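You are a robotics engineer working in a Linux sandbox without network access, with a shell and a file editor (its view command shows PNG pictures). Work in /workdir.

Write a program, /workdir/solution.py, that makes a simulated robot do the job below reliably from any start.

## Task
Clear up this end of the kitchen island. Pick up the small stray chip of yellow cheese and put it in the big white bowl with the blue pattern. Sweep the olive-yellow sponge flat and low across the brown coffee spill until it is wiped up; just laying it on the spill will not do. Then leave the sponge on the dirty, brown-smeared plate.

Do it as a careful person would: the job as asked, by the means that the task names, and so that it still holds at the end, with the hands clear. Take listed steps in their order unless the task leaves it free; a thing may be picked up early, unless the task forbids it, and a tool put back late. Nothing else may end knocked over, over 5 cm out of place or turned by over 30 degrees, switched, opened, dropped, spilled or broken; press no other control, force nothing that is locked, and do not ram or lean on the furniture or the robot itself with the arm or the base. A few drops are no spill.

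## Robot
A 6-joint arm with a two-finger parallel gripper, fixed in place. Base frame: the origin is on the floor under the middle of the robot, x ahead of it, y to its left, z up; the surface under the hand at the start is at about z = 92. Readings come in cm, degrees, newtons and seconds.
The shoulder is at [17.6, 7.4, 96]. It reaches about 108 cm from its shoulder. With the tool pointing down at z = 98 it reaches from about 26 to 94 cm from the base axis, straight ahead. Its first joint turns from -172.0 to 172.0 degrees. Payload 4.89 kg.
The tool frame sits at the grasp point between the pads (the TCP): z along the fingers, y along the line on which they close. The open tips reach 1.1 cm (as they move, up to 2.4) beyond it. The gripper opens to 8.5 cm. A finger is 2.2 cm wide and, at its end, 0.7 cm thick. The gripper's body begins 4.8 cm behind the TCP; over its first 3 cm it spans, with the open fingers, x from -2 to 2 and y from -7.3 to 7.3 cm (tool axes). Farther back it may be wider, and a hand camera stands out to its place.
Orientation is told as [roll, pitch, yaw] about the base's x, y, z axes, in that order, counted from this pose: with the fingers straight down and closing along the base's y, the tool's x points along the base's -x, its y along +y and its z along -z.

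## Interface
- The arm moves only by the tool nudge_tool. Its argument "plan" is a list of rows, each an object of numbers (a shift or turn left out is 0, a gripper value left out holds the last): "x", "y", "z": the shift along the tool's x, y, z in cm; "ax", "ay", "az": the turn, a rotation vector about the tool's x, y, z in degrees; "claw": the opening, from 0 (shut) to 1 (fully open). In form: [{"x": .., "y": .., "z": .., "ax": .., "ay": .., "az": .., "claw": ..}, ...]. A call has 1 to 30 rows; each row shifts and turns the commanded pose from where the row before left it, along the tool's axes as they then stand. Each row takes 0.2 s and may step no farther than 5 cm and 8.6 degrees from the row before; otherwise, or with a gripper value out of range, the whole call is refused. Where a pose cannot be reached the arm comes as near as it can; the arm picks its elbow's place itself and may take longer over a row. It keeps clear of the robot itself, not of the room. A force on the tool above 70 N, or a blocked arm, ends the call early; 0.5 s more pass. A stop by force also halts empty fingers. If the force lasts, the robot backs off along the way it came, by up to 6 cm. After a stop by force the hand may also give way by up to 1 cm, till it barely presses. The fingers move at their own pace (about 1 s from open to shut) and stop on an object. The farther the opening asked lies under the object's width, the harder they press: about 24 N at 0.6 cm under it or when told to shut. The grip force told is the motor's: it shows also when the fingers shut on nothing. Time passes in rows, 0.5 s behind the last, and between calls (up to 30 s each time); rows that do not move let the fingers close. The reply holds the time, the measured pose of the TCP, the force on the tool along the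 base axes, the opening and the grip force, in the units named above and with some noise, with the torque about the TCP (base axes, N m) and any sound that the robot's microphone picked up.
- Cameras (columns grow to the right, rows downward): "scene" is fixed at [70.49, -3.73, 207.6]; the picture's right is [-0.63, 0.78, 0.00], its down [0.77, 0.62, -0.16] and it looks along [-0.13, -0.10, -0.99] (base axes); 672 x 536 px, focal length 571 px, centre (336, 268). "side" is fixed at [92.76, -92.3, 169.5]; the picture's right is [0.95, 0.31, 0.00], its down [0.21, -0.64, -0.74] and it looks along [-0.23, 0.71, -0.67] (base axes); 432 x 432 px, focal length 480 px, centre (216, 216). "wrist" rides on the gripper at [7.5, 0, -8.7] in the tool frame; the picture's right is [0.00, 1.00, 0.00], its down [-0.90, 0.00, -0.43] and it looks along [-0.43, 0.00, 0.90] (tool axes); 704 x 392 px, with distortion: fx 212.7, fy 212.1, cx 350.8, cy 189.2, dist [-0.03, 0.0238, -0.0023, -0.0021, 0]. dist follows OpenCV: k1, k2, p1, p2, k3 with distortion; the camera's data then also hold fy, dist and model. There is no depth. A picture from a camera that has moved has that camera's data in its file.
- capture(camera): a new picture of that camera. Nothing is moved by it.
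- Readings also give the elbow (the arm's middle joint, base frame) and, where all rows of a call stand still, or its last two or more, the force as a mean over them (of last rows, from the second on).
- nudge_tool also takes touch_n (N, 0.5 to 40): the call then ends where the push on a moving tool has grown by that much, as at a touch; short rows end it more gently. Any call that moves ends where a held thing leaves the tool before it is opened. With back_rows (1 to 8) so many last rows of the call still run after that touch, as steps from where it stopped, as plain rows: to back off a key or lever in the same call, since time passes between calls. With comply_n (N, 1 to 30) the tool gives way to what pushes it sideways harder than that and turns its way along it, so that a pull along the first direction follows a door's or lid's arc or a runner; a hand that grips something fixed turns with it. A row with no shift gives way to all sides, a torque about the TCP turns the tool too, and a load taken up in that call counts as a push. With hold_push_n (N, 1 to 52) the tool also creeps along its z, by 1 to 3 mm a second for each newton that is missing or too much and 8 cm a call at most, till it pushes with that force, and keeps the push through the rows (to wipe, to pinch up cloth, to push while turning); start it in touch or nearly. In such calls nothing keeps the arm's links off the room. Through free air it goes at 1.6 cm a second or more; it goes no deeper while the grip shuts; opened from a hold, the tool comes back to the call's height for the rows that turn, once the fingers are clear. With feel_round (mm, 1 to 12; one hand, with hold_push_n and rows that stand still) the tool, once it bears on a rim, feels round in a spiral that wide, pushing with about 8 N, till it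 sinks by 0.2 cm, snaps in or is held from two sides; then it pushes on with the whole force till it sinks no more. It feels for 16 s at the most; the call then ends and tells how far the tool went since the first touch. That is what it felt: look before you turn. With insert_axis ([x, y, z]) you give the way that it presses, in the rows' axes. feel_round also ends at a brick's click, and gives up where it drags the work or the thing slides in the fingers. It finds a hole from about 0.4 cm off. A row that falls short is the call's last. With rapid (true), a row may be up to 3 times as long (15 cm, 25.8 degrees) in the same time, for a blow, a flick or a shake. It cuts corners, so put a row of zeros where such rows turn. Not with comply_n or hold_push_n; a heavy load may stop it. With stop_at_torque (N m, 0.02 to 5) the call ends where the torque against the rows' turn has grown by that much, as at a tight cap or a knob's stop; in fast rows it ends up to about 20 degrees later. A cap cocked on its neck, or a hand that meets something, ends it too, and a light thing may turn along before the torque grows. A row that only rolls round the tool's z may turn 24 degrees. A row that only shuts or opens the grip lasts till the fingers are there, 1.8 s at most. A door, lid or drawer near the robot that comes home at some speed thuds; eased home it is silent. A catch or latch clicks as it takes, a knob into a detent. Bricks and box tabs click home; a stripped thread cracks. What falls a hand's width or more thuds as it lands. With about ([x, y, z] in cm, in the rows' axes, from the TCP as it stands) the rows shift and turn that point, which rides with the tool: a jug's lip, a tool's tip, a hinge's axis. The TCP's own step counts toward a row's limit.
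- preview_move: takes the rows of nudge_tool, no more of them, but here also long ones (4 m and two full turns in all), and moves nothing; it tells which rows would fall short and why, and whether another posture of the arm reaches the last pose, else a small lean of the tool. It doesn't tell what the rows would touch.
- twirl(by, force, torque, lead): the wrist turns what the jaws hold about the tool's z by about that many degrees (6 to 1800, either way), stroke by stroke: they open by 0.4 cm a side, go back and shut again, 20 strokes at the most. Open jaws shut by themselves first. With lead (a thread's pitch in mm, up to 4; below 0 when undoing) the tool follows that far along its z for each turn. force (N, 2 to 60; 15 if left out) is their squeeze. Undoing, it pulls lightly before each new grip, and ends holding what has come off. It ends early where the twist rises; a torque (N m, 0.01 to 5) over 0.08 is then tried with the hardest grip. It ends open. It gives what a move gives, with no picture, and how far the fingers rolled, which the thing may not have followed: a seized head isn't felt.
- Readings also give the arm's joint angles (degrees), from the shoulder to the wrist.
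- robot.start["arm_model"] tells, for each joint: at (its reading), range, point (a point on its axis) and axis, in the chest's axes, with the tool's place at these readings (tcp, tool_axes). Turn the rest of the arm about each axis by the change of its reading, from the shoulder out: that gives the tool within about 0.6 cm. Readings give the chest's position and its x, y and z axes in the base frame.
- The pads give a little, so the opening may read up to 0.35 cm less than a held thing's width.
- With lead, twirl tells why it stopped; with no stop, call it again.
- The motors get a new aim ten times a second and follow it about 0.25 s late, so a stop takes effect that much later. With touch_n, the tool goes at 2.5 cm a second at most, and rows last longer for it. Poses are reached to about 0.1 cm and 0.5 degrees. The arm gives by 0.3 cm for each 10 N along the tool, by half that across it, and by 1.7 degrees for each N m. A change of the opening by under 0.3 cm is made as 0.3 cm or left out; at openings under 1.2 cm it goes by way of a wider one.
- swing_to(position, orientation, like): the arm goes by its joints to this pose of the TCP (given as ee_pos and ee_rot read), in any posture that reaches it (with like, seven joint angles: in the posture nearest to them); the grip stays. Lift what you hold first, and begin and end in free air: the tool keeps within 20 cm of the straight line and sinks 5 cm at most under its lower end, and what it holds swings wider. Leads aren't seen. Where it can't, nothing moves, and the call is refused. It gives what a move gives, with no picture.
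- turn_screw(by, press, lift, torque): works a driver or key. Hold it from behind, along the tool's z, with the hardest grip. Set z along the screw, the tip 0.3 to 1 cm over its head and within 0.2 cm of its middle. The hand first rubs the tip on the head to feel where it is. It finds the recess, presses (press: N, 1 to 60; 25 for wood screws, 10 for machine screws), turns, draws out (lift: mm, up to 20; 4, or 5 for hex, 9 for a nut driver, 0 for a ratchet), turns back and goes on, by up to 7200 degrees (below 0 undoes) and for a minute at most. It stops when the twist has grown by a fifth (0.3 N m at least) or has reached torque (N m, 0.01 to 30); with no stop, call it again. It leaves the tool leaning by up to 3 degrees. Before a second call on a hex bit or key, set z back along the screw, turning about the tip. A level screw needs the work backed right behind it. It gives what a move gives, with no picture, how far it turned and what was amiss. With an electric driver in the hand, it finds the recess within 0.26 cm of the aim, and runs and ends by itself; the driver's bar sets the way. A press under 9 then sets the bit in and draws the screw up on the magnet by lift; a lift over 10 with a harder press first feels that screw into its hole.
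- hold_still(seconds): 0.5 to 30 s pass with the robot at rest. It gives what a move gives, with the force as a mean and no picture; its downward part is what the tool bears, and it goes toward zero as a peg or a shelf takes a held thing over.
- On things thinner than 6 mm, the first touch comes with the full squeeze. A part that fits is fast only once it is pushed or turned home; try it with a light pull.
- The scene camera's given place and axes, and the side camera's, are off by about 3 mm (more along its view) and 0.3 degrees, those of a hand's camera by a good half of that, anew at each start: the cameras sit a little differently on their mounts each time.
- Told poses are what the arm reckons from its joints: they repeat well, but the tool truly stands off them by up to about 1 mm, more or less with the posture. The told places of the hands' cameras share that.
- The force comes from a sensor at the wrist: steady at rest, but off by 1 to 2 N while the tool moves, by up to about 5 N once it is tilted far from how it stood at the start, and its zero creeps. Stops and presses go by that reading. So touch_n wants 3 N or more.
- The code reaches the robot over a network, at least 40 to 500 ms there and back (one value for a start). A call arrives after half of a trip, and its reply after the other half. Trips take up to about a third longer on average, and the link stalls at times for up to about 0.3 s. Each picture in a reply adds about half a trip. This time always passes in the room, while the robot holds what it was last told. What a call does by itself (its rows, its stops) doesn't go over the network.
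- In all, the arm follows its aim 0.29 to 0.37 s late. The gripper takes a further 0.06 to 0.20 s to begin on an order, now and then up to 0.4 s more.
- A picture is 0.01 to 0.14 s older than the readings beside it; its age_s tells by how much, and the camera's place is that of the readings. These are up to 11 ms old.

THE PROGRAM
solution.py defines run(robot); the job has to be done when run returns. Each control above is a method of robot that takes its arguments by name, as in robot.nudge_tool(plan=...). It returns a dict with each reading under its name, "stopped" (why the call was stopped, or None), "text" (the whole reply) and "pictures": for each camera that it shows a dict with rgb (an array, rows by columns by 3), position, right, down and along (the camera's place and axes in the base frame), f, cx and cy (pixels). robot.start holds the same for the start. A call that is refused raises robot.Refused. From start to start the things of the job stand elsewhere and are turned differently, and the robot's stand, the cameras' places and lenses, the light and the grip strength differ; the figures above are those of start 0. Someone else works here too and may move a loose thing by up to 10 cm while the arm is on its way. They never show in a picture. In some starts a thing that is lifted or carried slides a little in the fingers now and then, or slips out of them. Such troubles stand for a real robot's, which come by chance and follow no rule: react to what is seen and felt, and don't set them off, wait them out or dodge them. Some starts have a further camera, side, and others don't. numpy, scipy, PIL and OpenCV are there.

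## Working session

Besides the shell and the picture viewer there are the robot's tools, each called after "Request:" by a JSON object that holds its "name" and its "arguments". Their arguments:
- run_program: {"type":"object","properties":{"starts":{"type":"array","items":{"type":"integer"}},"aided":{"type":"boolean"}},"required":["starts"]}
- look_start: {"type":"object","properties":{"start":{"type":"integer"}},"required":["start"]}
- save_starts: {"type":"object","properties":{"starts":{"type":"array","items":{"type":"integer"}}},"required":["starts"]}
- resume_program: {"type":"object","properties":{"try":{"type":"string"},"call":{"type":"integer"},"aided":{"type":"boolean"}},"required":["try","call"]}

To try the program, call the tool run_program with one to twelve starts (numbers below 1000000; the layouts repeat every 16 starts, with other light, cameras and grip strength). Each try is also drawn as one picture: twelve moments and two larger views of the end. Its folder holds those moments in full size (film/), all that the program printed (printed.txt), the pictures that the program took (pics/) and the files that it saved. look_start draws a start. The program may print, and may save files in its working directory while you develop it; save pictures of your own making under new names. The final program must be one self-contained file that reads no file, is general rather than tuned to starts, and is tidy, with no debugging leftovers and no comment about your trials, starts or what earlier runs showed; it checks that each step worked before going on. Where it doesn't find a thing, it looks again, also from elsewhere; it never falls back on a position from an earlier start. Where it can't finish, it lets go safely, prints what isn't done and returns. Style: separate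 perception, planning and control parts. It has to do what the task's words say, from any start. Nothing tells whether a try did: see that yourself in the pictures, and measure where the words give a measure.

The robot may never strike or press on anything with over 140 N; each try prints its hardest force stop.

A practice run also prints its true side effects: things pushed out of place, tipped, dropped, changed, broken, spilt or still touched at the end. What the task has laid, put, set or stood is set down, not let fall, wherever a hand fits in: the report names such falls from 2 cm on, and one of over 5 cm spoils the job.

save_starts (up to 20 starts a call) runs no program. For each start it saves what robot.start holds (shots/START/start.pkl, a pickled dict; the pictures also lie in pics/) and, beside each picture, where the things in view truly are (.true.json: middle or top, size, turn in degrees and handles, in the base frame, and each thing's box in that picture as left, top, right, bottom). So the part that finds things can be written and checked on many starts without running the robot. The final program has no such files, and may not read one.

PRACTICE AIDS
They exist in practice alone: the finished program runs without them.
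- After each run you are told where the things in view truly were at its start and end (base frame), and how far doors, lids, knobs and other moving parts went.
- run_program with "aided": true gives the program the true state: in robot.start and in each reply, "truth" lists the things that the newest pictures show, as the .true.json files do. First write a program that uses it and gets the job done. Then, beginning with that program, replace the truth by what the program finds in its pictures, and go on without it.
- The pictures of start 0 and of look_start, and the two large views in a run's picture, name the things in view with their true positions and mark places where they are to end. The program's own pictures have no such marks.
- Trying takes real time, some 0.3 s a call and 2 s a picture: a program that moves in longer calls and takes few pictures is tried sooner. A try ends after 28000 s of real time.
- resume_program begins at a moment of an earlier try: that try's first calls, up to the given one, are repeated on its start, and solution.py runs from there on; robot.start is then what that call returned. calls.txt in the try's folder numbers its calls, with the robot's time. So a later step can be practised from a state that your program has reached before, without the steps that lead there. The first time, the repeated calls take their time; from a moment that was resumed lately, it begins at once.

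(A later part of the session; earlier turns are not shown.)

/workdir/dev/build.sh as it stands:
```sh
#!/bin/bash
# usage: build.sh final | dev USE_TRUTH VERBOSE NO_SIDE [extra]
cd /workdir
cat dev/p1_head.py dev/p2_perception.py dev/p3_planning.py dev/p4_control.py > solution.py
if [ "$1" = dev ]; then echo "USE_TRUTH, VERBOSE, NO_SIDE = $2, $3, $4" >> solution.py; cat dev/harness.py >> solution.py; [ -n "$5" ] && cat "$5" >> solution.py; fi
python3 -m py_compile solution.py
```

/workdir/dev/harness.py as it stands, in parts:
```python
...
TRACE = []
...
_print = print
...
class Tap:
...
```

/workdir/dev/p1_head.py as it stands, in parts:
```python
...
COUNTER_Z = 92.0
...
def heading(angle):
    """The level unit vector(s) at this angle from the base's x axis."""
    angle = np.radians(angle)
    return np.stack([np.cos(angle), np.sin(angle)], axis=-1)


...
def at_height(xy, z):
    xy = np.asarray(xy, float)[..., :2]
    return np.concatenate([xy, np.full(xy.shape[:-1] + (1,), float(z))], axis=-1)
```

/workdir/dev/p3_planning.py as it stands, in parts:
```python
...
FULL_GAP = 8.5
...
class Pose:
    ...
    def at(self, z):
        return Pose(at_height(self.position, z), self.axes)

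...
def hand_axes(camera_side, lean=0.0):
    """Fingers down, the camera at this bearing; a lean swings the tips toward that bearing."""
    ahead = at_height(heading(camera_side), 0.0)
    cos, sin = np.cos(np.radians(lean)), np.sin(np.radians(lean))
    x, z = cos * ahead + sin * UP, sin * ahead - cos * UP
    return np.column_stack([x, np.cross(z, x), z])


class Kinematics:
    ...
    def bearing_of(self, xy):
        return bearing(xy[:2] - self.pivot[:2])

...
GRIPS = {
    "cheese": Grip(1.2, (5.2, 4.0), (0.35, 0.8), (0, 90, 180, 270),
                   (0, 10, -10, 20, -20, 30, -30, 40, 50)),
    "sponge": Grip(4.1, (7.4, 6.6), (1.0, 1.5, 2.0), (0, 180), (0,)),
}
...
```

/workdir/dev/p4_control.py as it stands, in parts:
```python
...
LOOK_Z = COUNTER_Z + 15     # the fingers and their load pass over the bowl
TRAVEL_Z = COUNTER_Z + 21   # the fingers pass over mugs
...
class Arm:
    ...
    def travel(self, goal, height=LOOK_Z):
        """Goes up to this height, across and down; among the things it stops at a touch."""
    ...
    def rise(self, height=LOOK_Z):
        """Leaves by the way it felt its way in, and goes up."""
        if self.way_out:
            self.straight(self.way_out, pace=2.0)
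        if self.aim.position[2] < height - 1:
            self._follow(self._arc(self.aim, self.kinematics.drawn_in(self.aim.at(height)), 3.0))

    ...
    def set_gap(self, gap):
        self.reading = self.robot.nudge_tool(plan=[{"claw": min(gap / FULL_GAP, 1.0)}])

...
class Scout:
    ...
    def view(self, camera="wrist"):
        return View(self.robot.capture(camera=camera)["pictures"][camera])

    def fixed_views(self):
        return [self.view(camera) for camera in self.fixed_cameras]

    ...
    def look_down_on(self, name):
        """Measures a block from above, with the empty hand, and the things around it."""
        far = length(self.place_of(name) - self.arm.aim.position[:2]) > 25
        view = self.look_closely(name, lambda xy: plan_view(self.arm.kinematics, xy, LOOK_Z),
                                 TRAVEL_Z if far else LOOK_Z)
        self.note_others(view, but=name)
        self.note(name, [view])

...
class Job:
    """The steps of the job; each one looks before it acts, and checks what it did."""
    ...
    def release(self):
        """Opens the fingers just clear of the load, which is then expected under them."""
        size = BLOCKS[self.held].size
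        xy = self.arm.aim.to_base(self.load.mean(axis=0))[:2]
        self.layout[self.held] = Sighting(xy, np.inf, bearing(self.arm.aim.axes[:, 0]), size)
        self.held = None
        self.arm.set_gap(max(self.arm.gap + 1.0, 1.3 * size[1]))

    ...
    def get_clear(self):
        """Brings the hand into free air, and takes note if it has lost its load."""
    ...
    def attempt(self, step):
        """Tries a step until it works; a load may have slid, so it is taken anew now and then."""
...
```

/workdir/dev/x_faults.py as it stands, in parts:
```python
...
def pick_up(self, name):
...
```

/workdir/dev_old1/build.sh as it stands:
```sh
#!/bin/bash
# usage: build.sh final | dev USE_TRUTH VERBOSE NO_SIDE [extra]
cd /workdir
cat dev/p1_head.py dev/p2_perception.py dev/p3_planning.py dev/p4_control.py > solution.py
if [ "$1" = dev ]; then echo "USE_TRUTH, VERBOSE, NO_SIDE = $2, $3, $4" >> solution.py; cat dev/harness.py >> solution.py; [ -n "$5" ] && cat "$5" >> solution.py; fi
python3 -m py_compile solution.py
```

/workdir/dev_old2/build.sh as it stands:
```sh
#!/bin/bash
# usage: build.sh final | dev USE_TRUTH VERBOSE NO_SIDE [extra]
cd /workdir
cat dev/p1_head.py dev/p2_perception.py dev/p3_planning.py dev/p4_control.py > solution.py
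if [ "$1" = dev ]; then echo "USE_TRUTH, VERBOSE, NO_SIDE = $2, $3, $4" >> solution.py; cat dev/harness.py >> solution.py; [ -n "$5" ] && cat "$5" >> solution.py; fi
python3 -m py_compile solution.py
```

View /workdir/tmp/a.png

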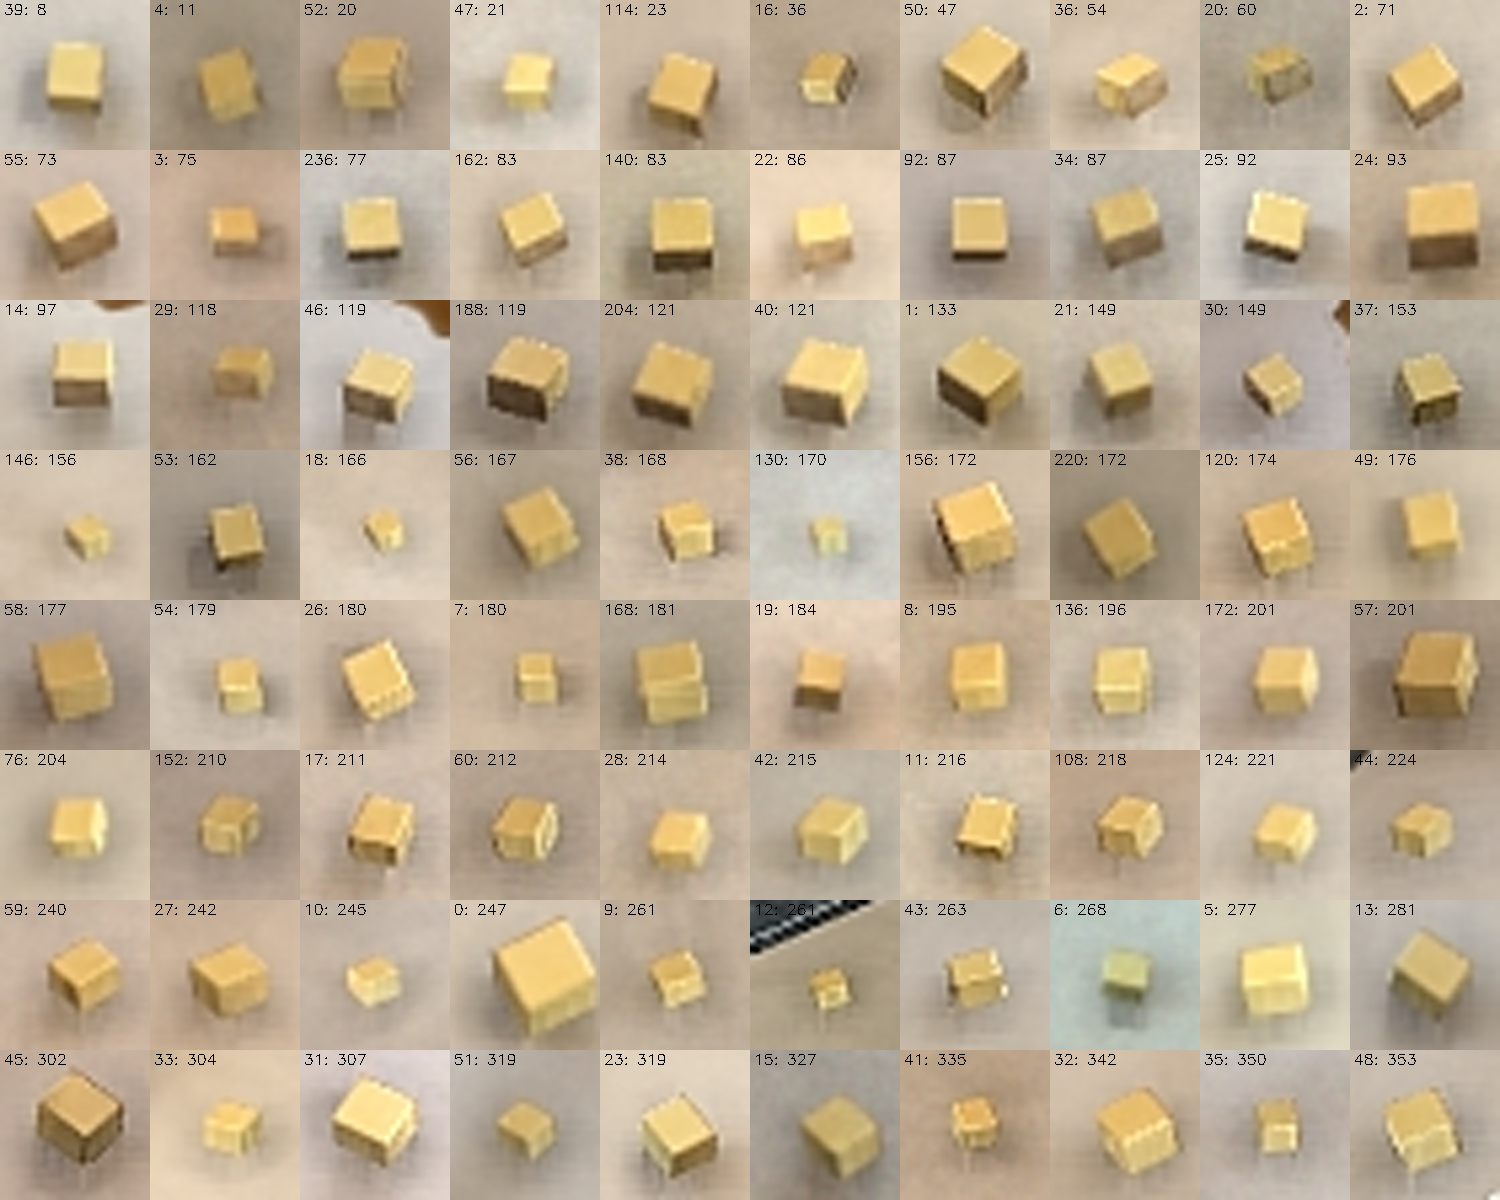

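```bash
cd /workdir && cat > dev/x_rind.py <<'E'


# ---- data collection (development only): turns the cheese rind up, and photographs it ----
def run(robot):
    tap = Tap(robot)
    try:
        job = tap.job = Job(tap); arm, scout, kin = job.arm, job.scout, job.kinematics
        job.get_clear(); scout.look_down_on('cheese')
        GRIPS['cheese'] = replace(GRIPS['cheese'], turns=(90,))
        job.pick_up('cheese')
        xy = job.taken_at.position[:2]; side = kin.bearing_of(xy)
        lean0 = np.degrees(np.arcsin(job.taken_at.axes[2, 0]))
        xy = xy - 3 * heading(side)
        goal = Pose(at_height(xy, COUNTER_Z + 4.0), hand_axes(side, min(60 + lean0, 66)))
        arm.travel(goal.at(LOOK_Z)); arm.travel(goal)
        job.release(); arm.rise(); arm.set_gap(FULL_GAP)
        for p in scout.lookouts[:2]:
            arm.travel(p, TRAVEL_Z); scout.view(); scout.fixed_views()
        GRIPS['cheese'] = replace(GRIPS['cheese'], turns=(0, 90, 180, 270))
        job.attempt(job.put_cheese_in_bowl)
        arm.travel(scout.lookouts[0], TRAVEL_Z); scout.view(); scout.fixed_views()
    finally:
        pickle.dump(tap.log, open('log.pkl', 'wb')); open('trace.txt', 'w').write('\n'.join(TRACE) + '\n')
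        _print('calls', tap.n, 'time', tap.last['time_s'])
E
dev/build.sh dev 1 0 0 dev/x_rind.py; cut -c1-200 runs/016_start206/trace.txt | grep -v sight | sed -n 45,150p
```

```text
57 ['settle', 'rest'] 0 t 93.5 [70.09, -5.0, 100.27] [0.1, -0.1, -90.0] F [-0.2, 0.0, 0.2] gap 7.4 0.0 q 85.6 73.6  
59 ['pick_up', 'feel_toward'] 15 t 97.4 [70.1, -4.98, 95.32] [0.1, -0.1, -90.1] F [0.0, 0.0, 0.0] gap 7.4 0.1 q 90.0 73.6  
61 ['pick_up', 'set_gap'] 1 t 99.1 [70.1, -5.02, 95.49] [0.2, -0.1, -90.0] F [-0.1, -0.2, 3.3] gap 4.36 6.1 q 89.9 73.6  
62 ['rise', 'straight'] 5 t 100.8 [70.1, -5.01, 100.33] [0.1, -0.1, -90.0] F [-0.3, 0.1, -0.3] gap 4.32 4.6 q 85.5 73.6  
63 ['pick_up', 'rise'] 5 t 102.5 [70.08, -5.01, 107.06] [0.1, -0.1, -90.0] F [-0.2, 0.3, -1.1] gap 4.32 4.6 q 78.1 73.6  
64 ['pick_up', 'travel'] 7 t 104.7 [63.48, 12.03, 107.1] [0.1, -0.2, -90.0] F [0.2, 0.0, -0.4] gap 4.32 4.9 q 87.9 88.7  
FAULT: dropping sponge at [ 63.48  12.03 107.1 ]
65 ['pick_up', 'set_gap'] 1 t 106.0 [63.49, 12.01, 107.1] [0.1, -0.1, -90.1] F [0.3, -0.3, 0.2] gap 6.32 0.1 q 87.9 88.7  
66 ['pick_up', 'rest'] 0 t 107.1 [63.49, 12.01, 107.09] [0.1, -0.1, -90.1] F [0.2, -0.2, 0.0] gap 6.32 0.1 q 87.9 88.7  
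67 ['pick_up', 'set_gap'] 1 t 108.4 [63.49, 12.01, 107.09] [0.1, -0.1, -90.1] F [0.6, -0.1, -0.1] gap 4.12 0.2 q 87.9 88.7  
Setback: injected drop
68 ['get_clear', 'rest'] 0 t 109.5 [63.49, 12.01, 107.09] [0.1, -0.1, -90.1] F [0.4, -0.2, 0.1] gap 4.12 0.1 q 87.9 88.7  
69 ['release', 'set_gap'] 1 t 111.1 [63.49, 12.01, 107.1] [0.1, -0.1, -90.1] F [0.5, -0.2, 0.1] gap 7.32 0.0 q 87.9 88.7  
70 ['look_closely', 'travel'] 4 t 112.6 [65.08, 4.71, 107.09] [0.1, 0.1, -78.1] F [0.0, 0.5, -0.2] gap 7.32 0.1 q 87.0 69.5  
   truth 71 sponge [70.0, -5.0, 93.6] -> [63.3, 10.8, 95.2] 
74 ['pick_up', 'set_gap'] 1 t 114.1 [65.07, 4.73, 107.1] [0.1, 0.0, -78.2] F [0.0, 0.2, -0.2] gap 7.32 0.0 q 87.0 69.6  
75 ['pick_up', 'travel'] 4 t 115.6 [63.27, 10.96, 107.06] [0.1, -0.2, -85.7] F [-0.1, -0.5, -0.3] gap 7.32 0.0 q 88.6 83.3  
76 ['pick_up', 'travel'] 15 t 119.4 [63.26, 10.98, 100.85] [0.1, -0.2, -85.6] F [-0.2, 0.0, 0.2] gap 7.32 0.1 q 95.5 83.2  
77 ['settle', 'rest'] 0 t 120.5 [63.25, 10.98, 100.85] [0.1, -0.2, -85.6] F [-0.3, 0.3, 0.5] gap 7.32 0.1 q 95.5 83.2  
79 ['pick_up', 'feel_toward'] 15 t 124.4 [63.24, 10.95, 95.91] [0.1, -0.2, -85.6] F [0.2, 0.0, 0.2] gap 7.32 0.1 q 100.1 83.2  
81 ['pick_up', 'set_gap'] 1 t 126.7 [63.28, 10.98, 96.15] [-0.2, -0.1, -85.5] F [-0.6, -1.8, 5.2] gap 4.36 6.7 q 99.6 83.1  
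82 ['rise', 'straight'] 5 t 128.4 [63.23, 10.99, 100.86] [0.0, -0.1, -85.5] F [0.2, 0.1, -0.6] gap 4.32 5.9 q 95.4 83.2  
83 ['pick_up', 'rise'] 5 t 130.2 [63.23, 10.99, 107.15] [0.0, -0.1, -85.5] F [0.2, 0.0, -0.4] gap 4.32 5.9 q 88.4 83.2  
84 ['look_for_stains', 'travel'] 12 t 133.3 [51.94, -28.96, 110.09] [0.0, 0.1, -111.8] F [-0.2, 0.0, 0.0] gap 4.32 6.0 q 91.0 65.3  
   truth 85 sponge [63.3, 10.8, 95.2] -> [51.9, -29.1, 109.0] 
   truth 85 supper plate [59.4, 21.3, 93.0] -> [58.6, 21.2, 93.0] 0
88 ['press_sponge_down', 'travel'] 5 t 135.9 [46.03, -20.88, 107.1] [0.4, -0.1, -89.8] F [0.2, -0.1, 0.3] gap 4.32 5.6 q 107.7 44.9  
89 ['press_sponge_down', 'travel'] 21 t 140.9 [46.04, -20.88, 97.84] [0.3, 0.0, -89.9] F [0.0, 0.3, -0.1] gap 4.32 5.4 q 118.2 45.0  
90 ['settle', 'rest'] 0 t 142.0 [46.04, -20.88, 97.85] [0.3, 0.0, -89.9] F [0.2, 0.1, 0.0] gap 4.32 6.1 q 118.3 45.0  
91 ['press_sponge_down', 'rest'] 0 t 143.1 [46.04, -20.88, 97.85] [0.3, 0.0, -89.9] F [-0.1, -0.1, 0.2] gap 4.32 6.0 q 118.3 45.0  
92 ['press_sponge_down', 'feel_toward'] 7 t 145.2 [46.03, -20.83, 95.88] [0.3, 0.0, -89.9] F [-0.2, 0.3, 0.6] gap 4.32 6.2 q 120.2 45.1  
93 ['press_sponge_down', 'rest'] 0 t 146.3 [46.03, -20.84, 95.89] [0.3, -0.1, -89.9] F [-0.3, 0.4, 0.5] gap 4.32 6.2 q 120.2 45.1  
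94 ['press_sponge_down', 'feel_toward'] 3 t 147.6 [46.05, -20.82, 95.61] [0.3, -0.1, -89.9] F [-0.2, 0.7, 1.4] gap 4.32 5.9 q 120.5 45.1  
95 ['press_sponge_down', 'rest'] 0 t 148.7 [46.05, -20.82, 95.61] [0.3, -0.1, -89.9] F [0.3, 0.5, 1.3] gap 4.32 5.6 q 120.5 45.1  
96 ['press_sponge_down', 'feel_toward'] 3 t 150.0 [46.05, -20.82, 95.37] [0.3, -0.1, -89.9] F [0.2, 0.7, 1.5] gap 4.32 6.2 q 120.7 45.1  
97 ['press_sponge_down', 'rest'] 0 t 151.1 [46.04, -20.81, 95.37] [0.3, -0.1, -89.9] F [0.1, 0.4, 1.7] gap 4.32 5.8 q 120.7 45.1  
Setback: the sponge doesn't come to lie on the counter
98 ['get_clear', 'rest'] 0 t 152.2 [46.04, -20.81, 95.37] [0.3, -0.1, -89.9] F [0.1, 0.9, 2.2] gap 4.32 5.4 q 120.7 45.1  
99 ['rise', 'straight'] 3 t 153.5 [46.07, -20.89, 95.61] [0.3, -0.1, -89.9] F [-0.2, 0.1, 0.8] gap 4.32 6.3 q 120.4 45.0  
100 ['get_clear', 'rise'] 6 t 155.5 [46.05, -20.86, 107.06] [-0.1, 0.0, -89.9] F [-0.4, 0.1, -0.8] gap 4.32 5.8 q 107.4 45.2  
101 ['put_back', 'travel'] 11 t 158.6 [63.21, 10.98, 107.1] [0.0, 0.0, -85.5] F [-0.3, -0.1, 0.1] gap 4.32 6.1 q 88.5 83.0  
102 ['put_back', 'travel'] 15 t 162.3 [63.19, 10.98, 100.86] [0.0, 0.0, -85.4] F [-0.3, 0.3, 0.4] gap 4.32 5.2 q 95.4 82.9  
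103 ['set_down', 'feel_toward'] 16 t 166.0 [63.24, 10.95, 96.24] [-0.1, 0.0, -85.4] F [0.1, 0.4, 1.0] gap 4.32 5.7 q 99.6 82.9 stopped in row 15: the force on the tool changed by as much as was asked;
104 ['set_down', 'rest'] 0 t 167.1 [63.23, 10.95, 96.24] [-0.1, 0.0, -85.4] F [-0.1, 0.4, 0.7] gap 4.32 6.0 q 99.7 82.9  
105 ['release', 'set_gap'] 1 t 168.4 [63.23, 11.03, 96.2] [-0.1, 0.0, -85.4] F [-0.2, -0.3, -0.3] gap 7.32 0.1 q 99.7 83.0  
106 ['rise', 'straight'] 5 t 170.1 [63.19, 11.07, 100.76] [-0.1, 0.0, -85.4] F [0.0, 0.0, -0.6] gap 7.32 0.1 q 95.5 83.1  
107 ['set_down', 'rise'] 5 t 171.9 [63.19, 11.1, 106.98] [0.0, 0.0, -85.4] F [0.1, -0.1, -0.7] gap 7.32 0.1 q 88.7 83.1  
108 ['look_closely', 'travel'] 4 t 173.4 [64.63, 3.58, 106.99] [0.0, 0.3, -79.1] F [-0.1, 0.1, 0.1] gap 7.32 0.1 q 87.8 69.3  
   truth 109 sponge [51.9, -29.1, 109.0] -> [63.1, 10.8, 95.2] 
112 ['pick_up', 'set_gap'] 1 t 174.9 [64.64, 3.61, 106.99] [0.0, 0.2, -79.2] F [-0.2, -0.1, 0.3] gap 7.32 0.1 q 87.8 69.4  
113 ['pick_up', 'travel'] 4 t 176.4 [62.99, 11.08, 106.97] [0.0, -0.3, -85.4] F [0.5, -0.4, -0.6] gap 7.32 0.1 q 89.0 83.2  
114 ['pick_up', 'travel'] 15 t 180.2 [63.01, 11.07, 100.76] [0.0, -0.2, -85.4] F [-0.2, 0.2, 0.4] gap 7.32 0.1 q 95.9 83.1  
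115 ['settle', 'rest'] 0 t 181.3 [63.01, 11.07, 100.76] [0.0, -0.2, -85.4] F [-0.1, 0.0, 0.4] gap 7.32 0.0 q 95.9 83.1  
117 ['pick_up', 'feel_toward'] 15 t 185.2 [63.07, 11.09, 95.79] [0.0, -0.2, -85.4] F [0.2, -0.1, 0.4] gap 7.32 0.0 q 100.4 83.1  
119 ['pick_up', 'set_gap'] 1 t 187.5 [63.0, 11.08, 96.03] [-0.4, -0.1, -85.2] F [-0.9, 0.2, 4.5] gap 4.4 7.1 q 99.9 82.9  
120 ['rise', 'straight'] 5 t 189.2 [63.02, 11.07, 100.81] [-0.2, -0.2, -85.3] F [-0.1, -0.2, -0.5] gap 4.36 6.2 q 95.7 83.0  
121 ['pick_up', 'rise'] 5 t 190.9 [63.0, 11.06, 107.07] [-0.2, -0.2, -85.3] F [0.0, -0.2, -0.8] gap 4.36 6.0 q 88.7 83.0  
122 ['look_for_stains', 'travel'] 12 t 194.1 [51.89, -28.92, 110.01] [-0.1, 0.1, -112.0] F [0.3, -0.2, -0.3] gap 4.36 5.8 q 91.1 65.5  
   truth 123 sponge [63.1, 10.8, 95.2] -> [51.8, -29.2, 108.9] 
   truth 123 supper plate [58.6, 21.2, 93.0] -> [57.7, 21.0, 93.0] 0
126 ['press_sponge_down', 'travel'] 5 t 196.6 [46.18, -20.78, 107.02] [0.2, -0.1, -90.2] F [0.3, -0.2, 0.2] gap 4.36 5.9 q 107.6 45.5  
127 ['press_sponge_down', 'travel'] 21 t 201.6 [46.22, -20.81, 97.74] [0.1, 0.0, -90.2] F [-0.3, 0.0, 0.2] gap 4.36 5.6 q 118.1 45.6  
128 ['settle', 'rest'] 0 t 202.7 [46.23, -20.82, 97.75] [0.2, 0.0, -90.2] F [-0.1, -0.1, 0.1] gap 4.36 6.0 q 118.1 45.6  
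129 ['press_sponge_down', 'rest'] 0 t 203.8 [46.23, -20.82, 97.75] [0.2, 0.0, -90.2] F [-0.4, 0.0, 0.2] gap 4.36 5.7 q 118.1 45.6  
130 ['press_sponge_down', 'feel_toward'] 7 t 205.9 [46.26, -20.82, 95.76] [0.2, 0.0, -90.2] F [0.2, 0.2, 0.7] gap 4.36 5.6 q 120.0 45.6  
131 ['press_sponge_down', 'rest'] 0 t 207.0 [46.26, -20.82, 95.77] [0.2, -0.1, -90.2] F [0.2, -0.1, 0.4] gap 4.36 6.1 q 120.0 45.6  
132 ['press_sponge_down', 'feel_toward'] 3 t 208.3 [46.25, -20.8, 95.53] [0.2, -0.1, -90.2] F [0.0, 0.6, 1.4] gap 4.36 6.0 q 120.3 45.6  
133 ['press_sponge_down', 'rest'] 0 t 209.4 [46.25, -20.8, 95.53] [0.2, -0.1, -90.2] F [-0.3, 0.3, 1.3] gap 4.36 5.7 q 120.3 45.6  
134 ['press_sponge_down', 'feel_toward'] 3 t 210.8 [46.24, -20.81, 95.34] [0.2, -0.1, -90.2] F [0.2, 0.1, 1.5] gap 4.36 5.9 q 120.5 45.7  
135 ['press_sponge_down', 'rest'] 0 t 211.9 [46.24, -20.81, 95.34] [0.2, -0.1, -90.2] F [0.1, 0.4, 1.5] gap 4.36 6.1 q 120.5 45.7  
Setback: the sponge doesn't come to lie on the counter
136 ['get_clear', 'rest'] 0 t 213.1 [46.24, -20.81, 95.34] [0.2, -0.1, -90.2] F [0.3, 0.6, 1.3] gap 4.36 6.7 q 120.5 45.7  
137 ['rise', 'straight'] 3 t 214.4 [46.15, -20.82, 95.47] [0.2, -0.1, -90.2] F [-0.2, 0.4, 1.3] gap 4.36 6.6 q 120.4 45.5  
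138 ['get_clear', 'rise'] 6 t 216.3 [46.13, -20.81, 106.95] [0.2, -0.1, -90.2] F [0.2, -0.4, -0.8] gap 4.36 5.6 q 107.7 45.5  
139 ['look_for_stains', 'travel'] 5 t 218.0 [51.9, -28.96, 109.97] [-0.2, 0.0, -111.9] F [-0.4, 0.0, -0.6] gap 4.36 6.5 q 91.1 65.4  
143 ['press_sponge_down', 'travel'] 5 t 220.6 [46.24, -20.79, 106.95] [0.2, -0.2, -90.0] F [-0.1, -0.4, 0.0] gap 4.36 6.3 q 107.6 45.5  
144 ['press_sponge_down', 'travel'] 21 t 225.6 [46.23, -20.84, 97.66] [0.1, -0.1, -90.1] F [-0.1, -0.3, -0.4] gap 4.36 5.8 q 118.1 45.5  
145 ['settle', 'rest'] 0 t 226.7 [46.23, -20.84, 97.67] [0.2, -0.1, -90.1] F [-0.2, 0.1, -0.2] gap 4.36 5.6 q 118.1 45.5  
146 ['press_sponge_down', 'rest'] 0 t 227.8 [46.23, -20.85, 97.67] [0.2, -0.1, -90.1] F [0.1, 0.1, -0.2] gap 4.36 5.9 q 118.1 45.5  
147 ['press_sponge_down', 'feel_toward'] 7 t 229.9 [46.23, -20.76, 95.73] [0.2, -0.1, -90.1] F [0.4, 0.2, 0.4] gap 4.36 5.6 q 120.1 45.5  
148 ['press_sponge_down', 'rest'] 0 t 231.0 [46.24, -20.77, 95.74] [0.2, -0.1, -90.1] F [0.1, -0.3, 0.9] gap 4.36 6.0 q 120.1 45.5  
149 ['press_sponge_down', 'feel_toward'] 3 t 232.3 [46.22, -20.76, 95.5] [0.2, -0.1, -90.1] F [0.0, 0.7, 1.3] gap 4.36 6.8 q 120.3 45.6  
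150 ['press_sponge_down', 'rest'] 0 t 233.4 [46.22, -20.76, 95.51] [0.2, -0.1, -90.1] F [0.2, 0.3, 1.1] gap 4.36 6.1 q 120.3 45.6  
151 ['press_sponge_down', 'feel_toward'] 3 t 234.7 [46.26, -20.84, 95.31] [0.2, -0.2, -90.1] F [0.1, 0.6, 0.9] gap 4.36 6.4 q 120.5 45.5  
152 ['press_sponge_down', 'rest'] 0 t 235.8 [46.25, -20.83, 95.3] [0.2, -0.2, -90.1] F [-0.1, 0.9, 0.9] gap 4.36 5.7 q 120.5 45.5  
Setback: the sponge doesn't come to lie on the counter
153 ['get_clear', 'rest'] 0 t 236.9 [46.25, -20.84, 95.3] [0.2, -0.2, -90.1] F [-0.1, 0.8, 1.3] gap 4.36 6.0 q 120.5 45.5  
154 ['rise', 'straight'] 3 t 238.2 [46.25, -20.8, 95.42] [0.2, -0.1, -90.1] F [-0.3, 0.2, 0.8] gap 4.36 6.4 q 120.4 45.6  
155 ['get_clear', 'rise'] 6 t 240.2 [46.21, -20.78, 106.92] [0.2, -0.1, -90.1] F [-0.2, 0.0, -0.3] gap 4.36 5.5 q 107.7 45.5  
156 ['put_back', 'travel'] 11 t 243.1 [63.11, 11.08, 106.93] [0.0, 0.0, -85.6] F [0.0, -0.4, -0.7] gap 4.36 6.7 q 88.9 83.2  
157 ['put_back', 'travel'] 15 t 246.8 [63.07, 11.04, 100.72] [0.0, 0.1, -85.6] F [0.0, -0.2, -0.3] gap 4.36 5.7 q 95.8 83.2  
158 ['set_down', 'feel_toward'] 16 t 250.3 [63.08, 11.05, 96.25] [-0.1, 0.1, -85.6] F [0.1, 0.2, 1.1] gap 4.36 6.4 q 99.9 83.1 stopped in row 15: the force on the tool changed by as much as was asked;
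159 ['set_down', 'rest'] 0 t 251.4 [63.08, 11.05, 96.25] [0.0, 0.1, -85.6] F [-0.4, 0.5, 0.8] gap 4.36 6.4 q 100.0 83.2  
160 ['release', 'set_gap'] 1 t 253.0 [63.08, 11.04, 96.25] [0.0, 0.1, -85.6] F [0.2, -0.3, -0.3] gap 7.28 0.1 q 100.0 83.2  
161 ['rise', 'straight'] 5 t 254.7 [63.06, 11.03, 100.67] [0.0, 0.1, -85.6] F [0.3, 0.1, -0.4] gap 7.28 0.0 q 95.9 83.2  
162 ['set_down', 'rise'] 5 t 256.4 [63.05, 11.02, 107.01] [0.0, 0.1, -85.6] F [-0.1, -0.2, -0.3] gap 7.28 0.0 q 89.0 83.2  
163 ['look_closely', 'travel'] 4 t 258.0 [64.46, 3.66, 106.99] [0.2, 0.0, -79.0] F [0.4, 0.2, -0.4] gap 7.28 0.0 q 88.3 69.4  
   truth 164 sponge [51.8, -29.3, 108.9] -> [63.2, 10.8, 95.1] 
167 ['pick_up', 'set_gap'] 1 t 259.5 [64.44, 3.7, 106.99] [0.2, -0.1, -79.0] F [0.5, -0.1, -0.7] gap 7.28 0.0 q 88.4 69.4  
168 ['pick_up', 'travel'] 4 t 261.1 [63.14, 11.1, 106.98] [0.0, -0.1, -85.6] F [-0.4, -0.3, -0.5] gap 7.28 0.0 q 88.7 83.3  
169 ['pick_up', 'travel'] 15 t 264.8 [63.19, 11.04, 100.73] [0.0, -0.1, -85.6] F [0.4, 0.0, -0.2] gap 7.28 0.0 q 95.6 83.3  
170 ['settle', 'rest'] 0 t 265.9 [63.18, 11.04, 100.73] [0.0, -0.1, -85.6] F [0.1, 0.1, -0.1] gap 7.28 0.0 q 95.6 83.3  
172 ['pick_up', 'feel_toward'] 15 t 269.8 [63.19, 11.05, 95.78] [0.0, 0.0, -85.6] F [0.1, 0.1, -0.1] gap 7.28 0.0 q 100.2 83.3  
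174 ['pick_up', 'set_gap'] 1 t 271.5 [63.15, 11.01, 96.03] [-0.2, 0.0, -85.5] F [-1.2, -0.2, 4.8] gap 4.4 7.4 q 99.9 83.1  
175 ['rise', 'straight'] 5 t 273.2 [63.13, 11.02, 100.77] [0.0, -0.1, -85.6] F [0.4, 0.0, -1.1] gap 4.36 5.8 q 95.7 83.3  
176 ['pick_up', 'rise'] 5 t 274.9 [63.2, 11.06, 107.0] [0.0, -0.1, -85.6] F [0.0, -0.1, -0.7] gap 4.36 5.4 q 88.7 83.3  
```

Request:
{"name": "run_program", "arguments": {"starts": [2,3,5,6,9,11,14,20,23,33,37,46], "aided": true}}

```text
start 2: the program crashed; ended at 19 s after 10 calls; force stops 0; side effects: hard cheese was dragged, not carried; picture: runs/017_start2/film.png
truly, at the start (base frame, cm): hard cheese middle [26.2, -80.6, 93.0], turned -140.0 degrees; patterned bowl middle [48.9, -96.5, 96.3], turned -68.0 degrees; sponge middle [49.5, -42.4, 93.6]; supper plate middle [55.3, -10.5, 93.0], turned 81.0 degrees
truly, at the end (base frame, cm): hard cheese middle [19.4, -78.1, 93.0], turned -139.0 degrees; patterned bowl middle [48.9, -96.5, 96.3], turned -68.0 degrees; sponge middle [49.5, -42.4, 93.6]; supper plate middle [55.3, -10.5, 93.0], turned 81.0 degrees
   truth 10 hard cheese [26.2, -80.6, 93.0] -> [19.4, -78.1, 93.0] 0
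calls 10 time 19.3
Traceback (most recent call last):
  File "solution.py", line 1237, in run
    job.pick_up('cheese')
    ~~~~~~~~~~~^^^^^^^^^^
  File "solution.py", line 947, in pick_up
    self.scout.check_unmoved(name, tolerance=0.8)
    ~~~~~~~~~~~~~~~~~~~~~~~~^^^^^^^^^^^^^^^^^^^^^
  File "solution.py", line 918, in check_unmoved
    raise Setback(f"the {name} no longer shows where it was")
<run_path>.Setback: the cheese no longer shows where it was

start 3: the program ran to its end; ended at 101 s after 62 calls; force stops 0; side effects: none; picture: runs/017_start3/film.png
truly, at the start (base frame, cm): hard cheese middle [48.2, -30.1, 93.0], turned 29.0 degrees; patterned bowl middle [102.5, -42.7, 96.3], turned 7.0 degrees; sponge middle [65.0, 5.0, 93.6]; supper plate middle [44.9, 12.2, 93.0], turned -127.0 degrees
truly, at the end (base frame, cm): hard cheese middle [99.6, -41.6, 93.6], turned 160.0 degrees; patterned bowl middle [102.5, -42.7, 96.3], turned 7.0 degrees; sponge middle [65.0, 5.0, 93.6]; supper plate middle [44.9, 12.2, 93.0], turned -127.0 degrees
calls 62 time 101.1

start 5: the program crashed; ended at 25 s after 12 calls; force stops 0; side effects: hard cheese was dragged, not carried; picture: runs/017_start5/film.png
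truly, at the start (base frame, cm): hard cheese middle [60.2, -54.5, 93.0], turned 82.0 degrees; patterned bowl middle [99.5, -44.4, 96.3], turned 101.0 degrees; sponge middle [65.0, -5.0, 93.6]; supper plate middle [44.8, 15.7, 93.0], turned 35.0 degrees
truly, at the end (base frame, cm): hard cheese middle [56.7, -45.4, 93.0], turned 84.0 degrees; patterned bowl middle [99.5, -44.4, 96.3], turned 101.0 degrees; sponge middle [65.0, -5.0, 93.6]; supper plate middle [44.8, 15.7, 93.0], turned 35.0 degrees
   truth 12 hard cheese [60.2, -54.5, 93.0] -> [56.7, -45.4, 93.0] 0
calls 12 time 25.2
Traceback (most recent call last):
  File "solution.py", line 1237, in run
    job.pick_up('cheese')
    ~~~~~~~~~~~^^^^^^^^^^
  File "solution.py", line 950, in pick_up
    self.scout.check_unmoved(name, tolerance=1.2)
    ~~~~~~~~~~~~~~~~~~~~~~~~^^^^^^^^^^^^^^^^^^^^^
  File "solution.py", line 918, in check_unmoved
    raise Setback(f"the {name} no longer shows where it was")
<run_path>.Setback: the cheese no longer shows where it was

start 6: the program ran to its end; ended at 115 s after 63 calls; force stops 0; side effects: none; picture: runs/017_start6/film.png
truly, at the start (base frame, cm): hard cheese middle [75.5, -33.1, 93.0], turned -76.0 degrees; patterned bowl middle [92.8, -48.5, 96.3], turned 87.0 degrees; sponge middle [65.0, -5.0, 93.6]; supper plate middle [68.3, 13.6, 93.0], turned -100.0 degrees
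truly, at the end (base frame, cm): hard cheese middle [90.8, -47.6, 93.6], turned 154.0 degrees; patterned bowl middle [92.8, -48.5, 96.3], turned 87.0 degrees; sponge middle [65.0, -5.0, 93.6]; supper plate middle [68.3, 13.6, 93.0], turned -100.0 degrees
calls 63 time 114.1

start 9: the program crashed; ended at 22 s after 10 calls; force stops 0; side effects: hard cheese was dragged, not carried; picture: runs/017_start9/film.png
truly, at the start (base frame, cm): hard cheese middle [54.7, -42.9, 93.0], turned 130.0 degrees; patterned bowl middle [86.2, -42.0, 96.3], turned -44.0 degrees; sponge middle [65.0, 0.0, 93.6]; supper plate middle [59.2, 23.6, 93.0], turned -131.0 degrees
truly, at the end (base frame, cm): hard cheese middle [63.4, -40.3, 93.0], turned 129.0 degrees; patterned bowl middle [86.2, -42.0, 96.3], turned -44.0 degrees; sponge middle [65.0, 0.0, 93.6]; supper plate middle [59.2, 23.6, 93.0], turned -131.0 degrees
   truth 10 hard cheese [54.7, -42.9, 93.0] -> [63.4, -40.3, 93.0] 0
calls 10 time 21.9
Traceback (most recent call last):
  File "solution.py", line 1237, in run
    job.pick_up('cheese')
    ~~~~~~~~~~~^^^^^^^^^^
  File "solution.py", line 947, in pick_up
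    self.scout.check_unmoved(name, tolerance=0.8)
    ~~~~~~~~~~~~~~~~~~~~~~~~^^^^^^^^^^^^^^^^^^^^^
  File "solution.py", line 918, in check_unmoved
    raise Setback(f"the {name} no longer shows where it was")
<run_path>.Setback: the cheese no longer shows where it was

start 11: the program ran to its end; ended at 108 s after 63 calls; force stops 0; side effects: none; picture: runs/017_start11/film.png
truly, at the start (base frame, cm): hard cheese middle [66.6, -35.3, 93.0], turned 107.0 degrees; patterned bowl middle [104.1, -37.8, 96.3], turned 117.0 degrees; sponge middle [65.0, 5.0, 93.6]; supper plate middle [56.1, 29.6, 93.0], turned -42.0 degrees
truly, at the end (base frame, cm): hard cheese middle [101.4, -37.0, 93.6], turned 162.0 degrees; patterned bowl middle [104.1, -37.8, 96.3], turned 117.0 degrees; sponge middle [65.0, 5.0, 93.6]; supper plate middle [56.1, 29.6, 93.0], turned -42.0 degrees
calls 63 time 107.3

start 14: the program crashed; ended at 25 s after 11 calls; force stops 0; side effects: hard cheese was dragged, not carried; picture: runs/017_start14/film.png
truly, at the start (base frame, cm): hard cheese middle [60.5, -27.4, 93.0], turned -142.0 degrees; patterned bowl middle [93.7, -47.0, 96.3], turned 135.0 degrees; sponge middle [70.0, -5.0, 93.6]; supper plate middle [59.4, 21.3, 93.0], turned -165.0 degrees
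truly, at the end (base frame, cm): hard cheese middle [53.6, -30.2, 93.0], turned -148.0 degrees; patterned bowl middle [93.7, -47.0, 96.3], turned 135.0 degrees; sponge middle [70.0, -5.0, 93.6]; supper plate middle [59.4, 21.3, 93.0], turned -165.0 degrees
   truth 11 hard cheese [60.5, -27.4, 93.0] -> [53.6, -30.2, 93.0] 0
calls 11 time 24.5
Traceback (most recent call last):
  File "solution.py", line 1237, in run
    job.pick_up('cheese')
    ~~~~~~~~~~~^^^^^^^^^^
  File "solution.py", line 947, in pick_up
    self.scout.check_unmoved(name, tolerance=0.8)
    ~~~~~~~~~~~~~~~~~~~~~~~~^^^^^^^^^^^^^^^^^^^^^
  File "solution.py", line 918, in check_unmoved
    raise Setback(f"the {name} no longer shows where it was")
<run_path>.Setback: the cheese no longer shows where it was

start 20: the program ran to its end; ended at 110 s after 64 calls; force stops 0; side effects: none; picture: runs/017_start20/film.png
truly, at the start (base frame, cm): hard cheese middle [49.8, -55.5, 93.0], turned -23.0 degrees; patterned bowl middle [97.9, -33.6, 96.3], turned -170.0 degrees; sponge middle [70.0, -5.0, 93.6]; supper plate middle [54.4, -1.3, 93.0], turned -78.0 degrees
truly, at the end (base frame, cm): hard cheese middle [95.7, -33.1, 93.8], turned 163.0 degrees; patterned bowl middle [97.9, -33.6, 96.3], turned -170.0 degrees; sponge middle [70.0, -5.0, 93.6]; supper plate middle [54.4, -1.3, 93.0], turned -78.0 degrees
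calls 64 time 109.5

start 23: the program ran to its end; ended at 102 s after 63 calls; force stops 0; side effects: none; picture: runs/017_start23/film.png
truly, at the start (base frame, cm): hard cheese middle [75.1, -44.3, 93.0], turned -88.0 degrees; patterned bowl middle [102.0, -43.8, 96.3], turned 72.0 degrees; sponge middle [70.0, -10.0, 93.6]; supper plate middle [68.2, 18.0, 93.0], turned 163.0 degrees
truly, at the end (base frame, cm): hard cheese middle [99.4, -42.8, 93.8], turned 159.0 degrees; patterned bowl middle [102.0, -43.8, 96.3], turned 72.0 degrees; sponge middle [70.0, -10.0, 93.6]; supper plate middle [68.2, 18.0, 93.0], turned 163.0 degrees
calls 63 time 101.9

start 33: the program ran to its end; ended at 119 s after 63 calls; force stops 0; side effects: none; picture: runs/017_start33/film.png
truly, at the start (base frame, cm): hard cheese middle [76.2, -40.0, 93.0], turned 150.0 degrees; patterned bowl middle [98.6, -49.1, 96.3], turned -116.0 degrees; sponge middle [70.0, -5.0, 93.6]; supper plate middle [69.3, 15.5, 93.0], turned 86.0 degrees
truly, at the end (base frame, cm): hard cheese middle [95.8, -47.9, 93.6], turned 155.0 degrees; patterned bowl middle [98.6, -49.1, 96.3], turned -116.0 degrees; sponge middle [70.0, -5.0, 93.6]; supper plate middle [69.3, 15.5, 93.0], turned 86.0 degrees
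calls 63 time 117.5

start 37: the program ran to its end; ended at 117 s after 63 calls; force stops 0; side effects: none; picture: runs/017_start37/film.png
truly, at the start (base frame, cm): hard cheese middle [60.2, -54.5, 93.0], turned 82.0 degrees; patterned bowl middle [99.5, -44.4, 96.3], turned 101.0 degrees; sponge middle [65.0, -5.0, 93.6]; supper plate middle [44.8, 15.7, 93.0], turned 35.0 degrees
truly, at the end (base frame, cm): hard cheese middle [97.1, -43.3, 93.8], turned 158.0 degrees; patterned bowl middle [99.5, -44.4, 96.3], turned 101.0 degrees; sponge middle [65.0, -5.0, 93.6]; supper plate middle [44.8, 15.7, 93.0], turned 35.0 degrees
calls 63 time 115.9

start 46: the program crashed; ended at 28 s after 11 calls; force stops 0; side effects: hard cheese was dragged, not carried; picture: runs/017_start46/film.png
truly, at the start (base frame, cm): hard cheese middle [60.5, -27.4, 93.0], turned -142.0 degrees; patterned bowl middle [93.7, -47.0, 96.3], turned 135.0 degrees; sponge middle [70.0, -5.0, 93.6]; supper plate middle [59.4, 21.3, 93.0], turned -165.0 degrees
truly, at the end (base frame, cm): hard cheese middle [67.3, -24.2, 93.0], turned -138.0 degrees; patterned bowl middle [93.7, -47.0, 96.3], turned 135.0 degrees; sponge middle [70.0, -5.0, 93.6]; supper plate middle [59.4, 21.3, 93.0], turned -165.0 degrees
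   truth 11 hard cheese [60.5, -27.4, 93.0] -> [67.3, -24.2, 93.0] 0
calls 11 time 27.1
Traceback (most recent call last):
  File "solution.py", line 1237, in run
    job.pick_up('cheese')
    ~~~~~~~~~~~^^^^^^^^^^
  File "solution.py", line 947, in pick_up
    self.scout.check_unmoved(name, tolerance=0.8)
    ~~~~~~~~~~~~~~~~~~~~~~~~^^^^^^^^^^^^^^^^^^^^^
  File "solution.py", line 918, in check_unmoved
    raise Setback(f"the {name} no longer shows where it was")
<run_path>.Setback: the cheese no longer shows where it was
```

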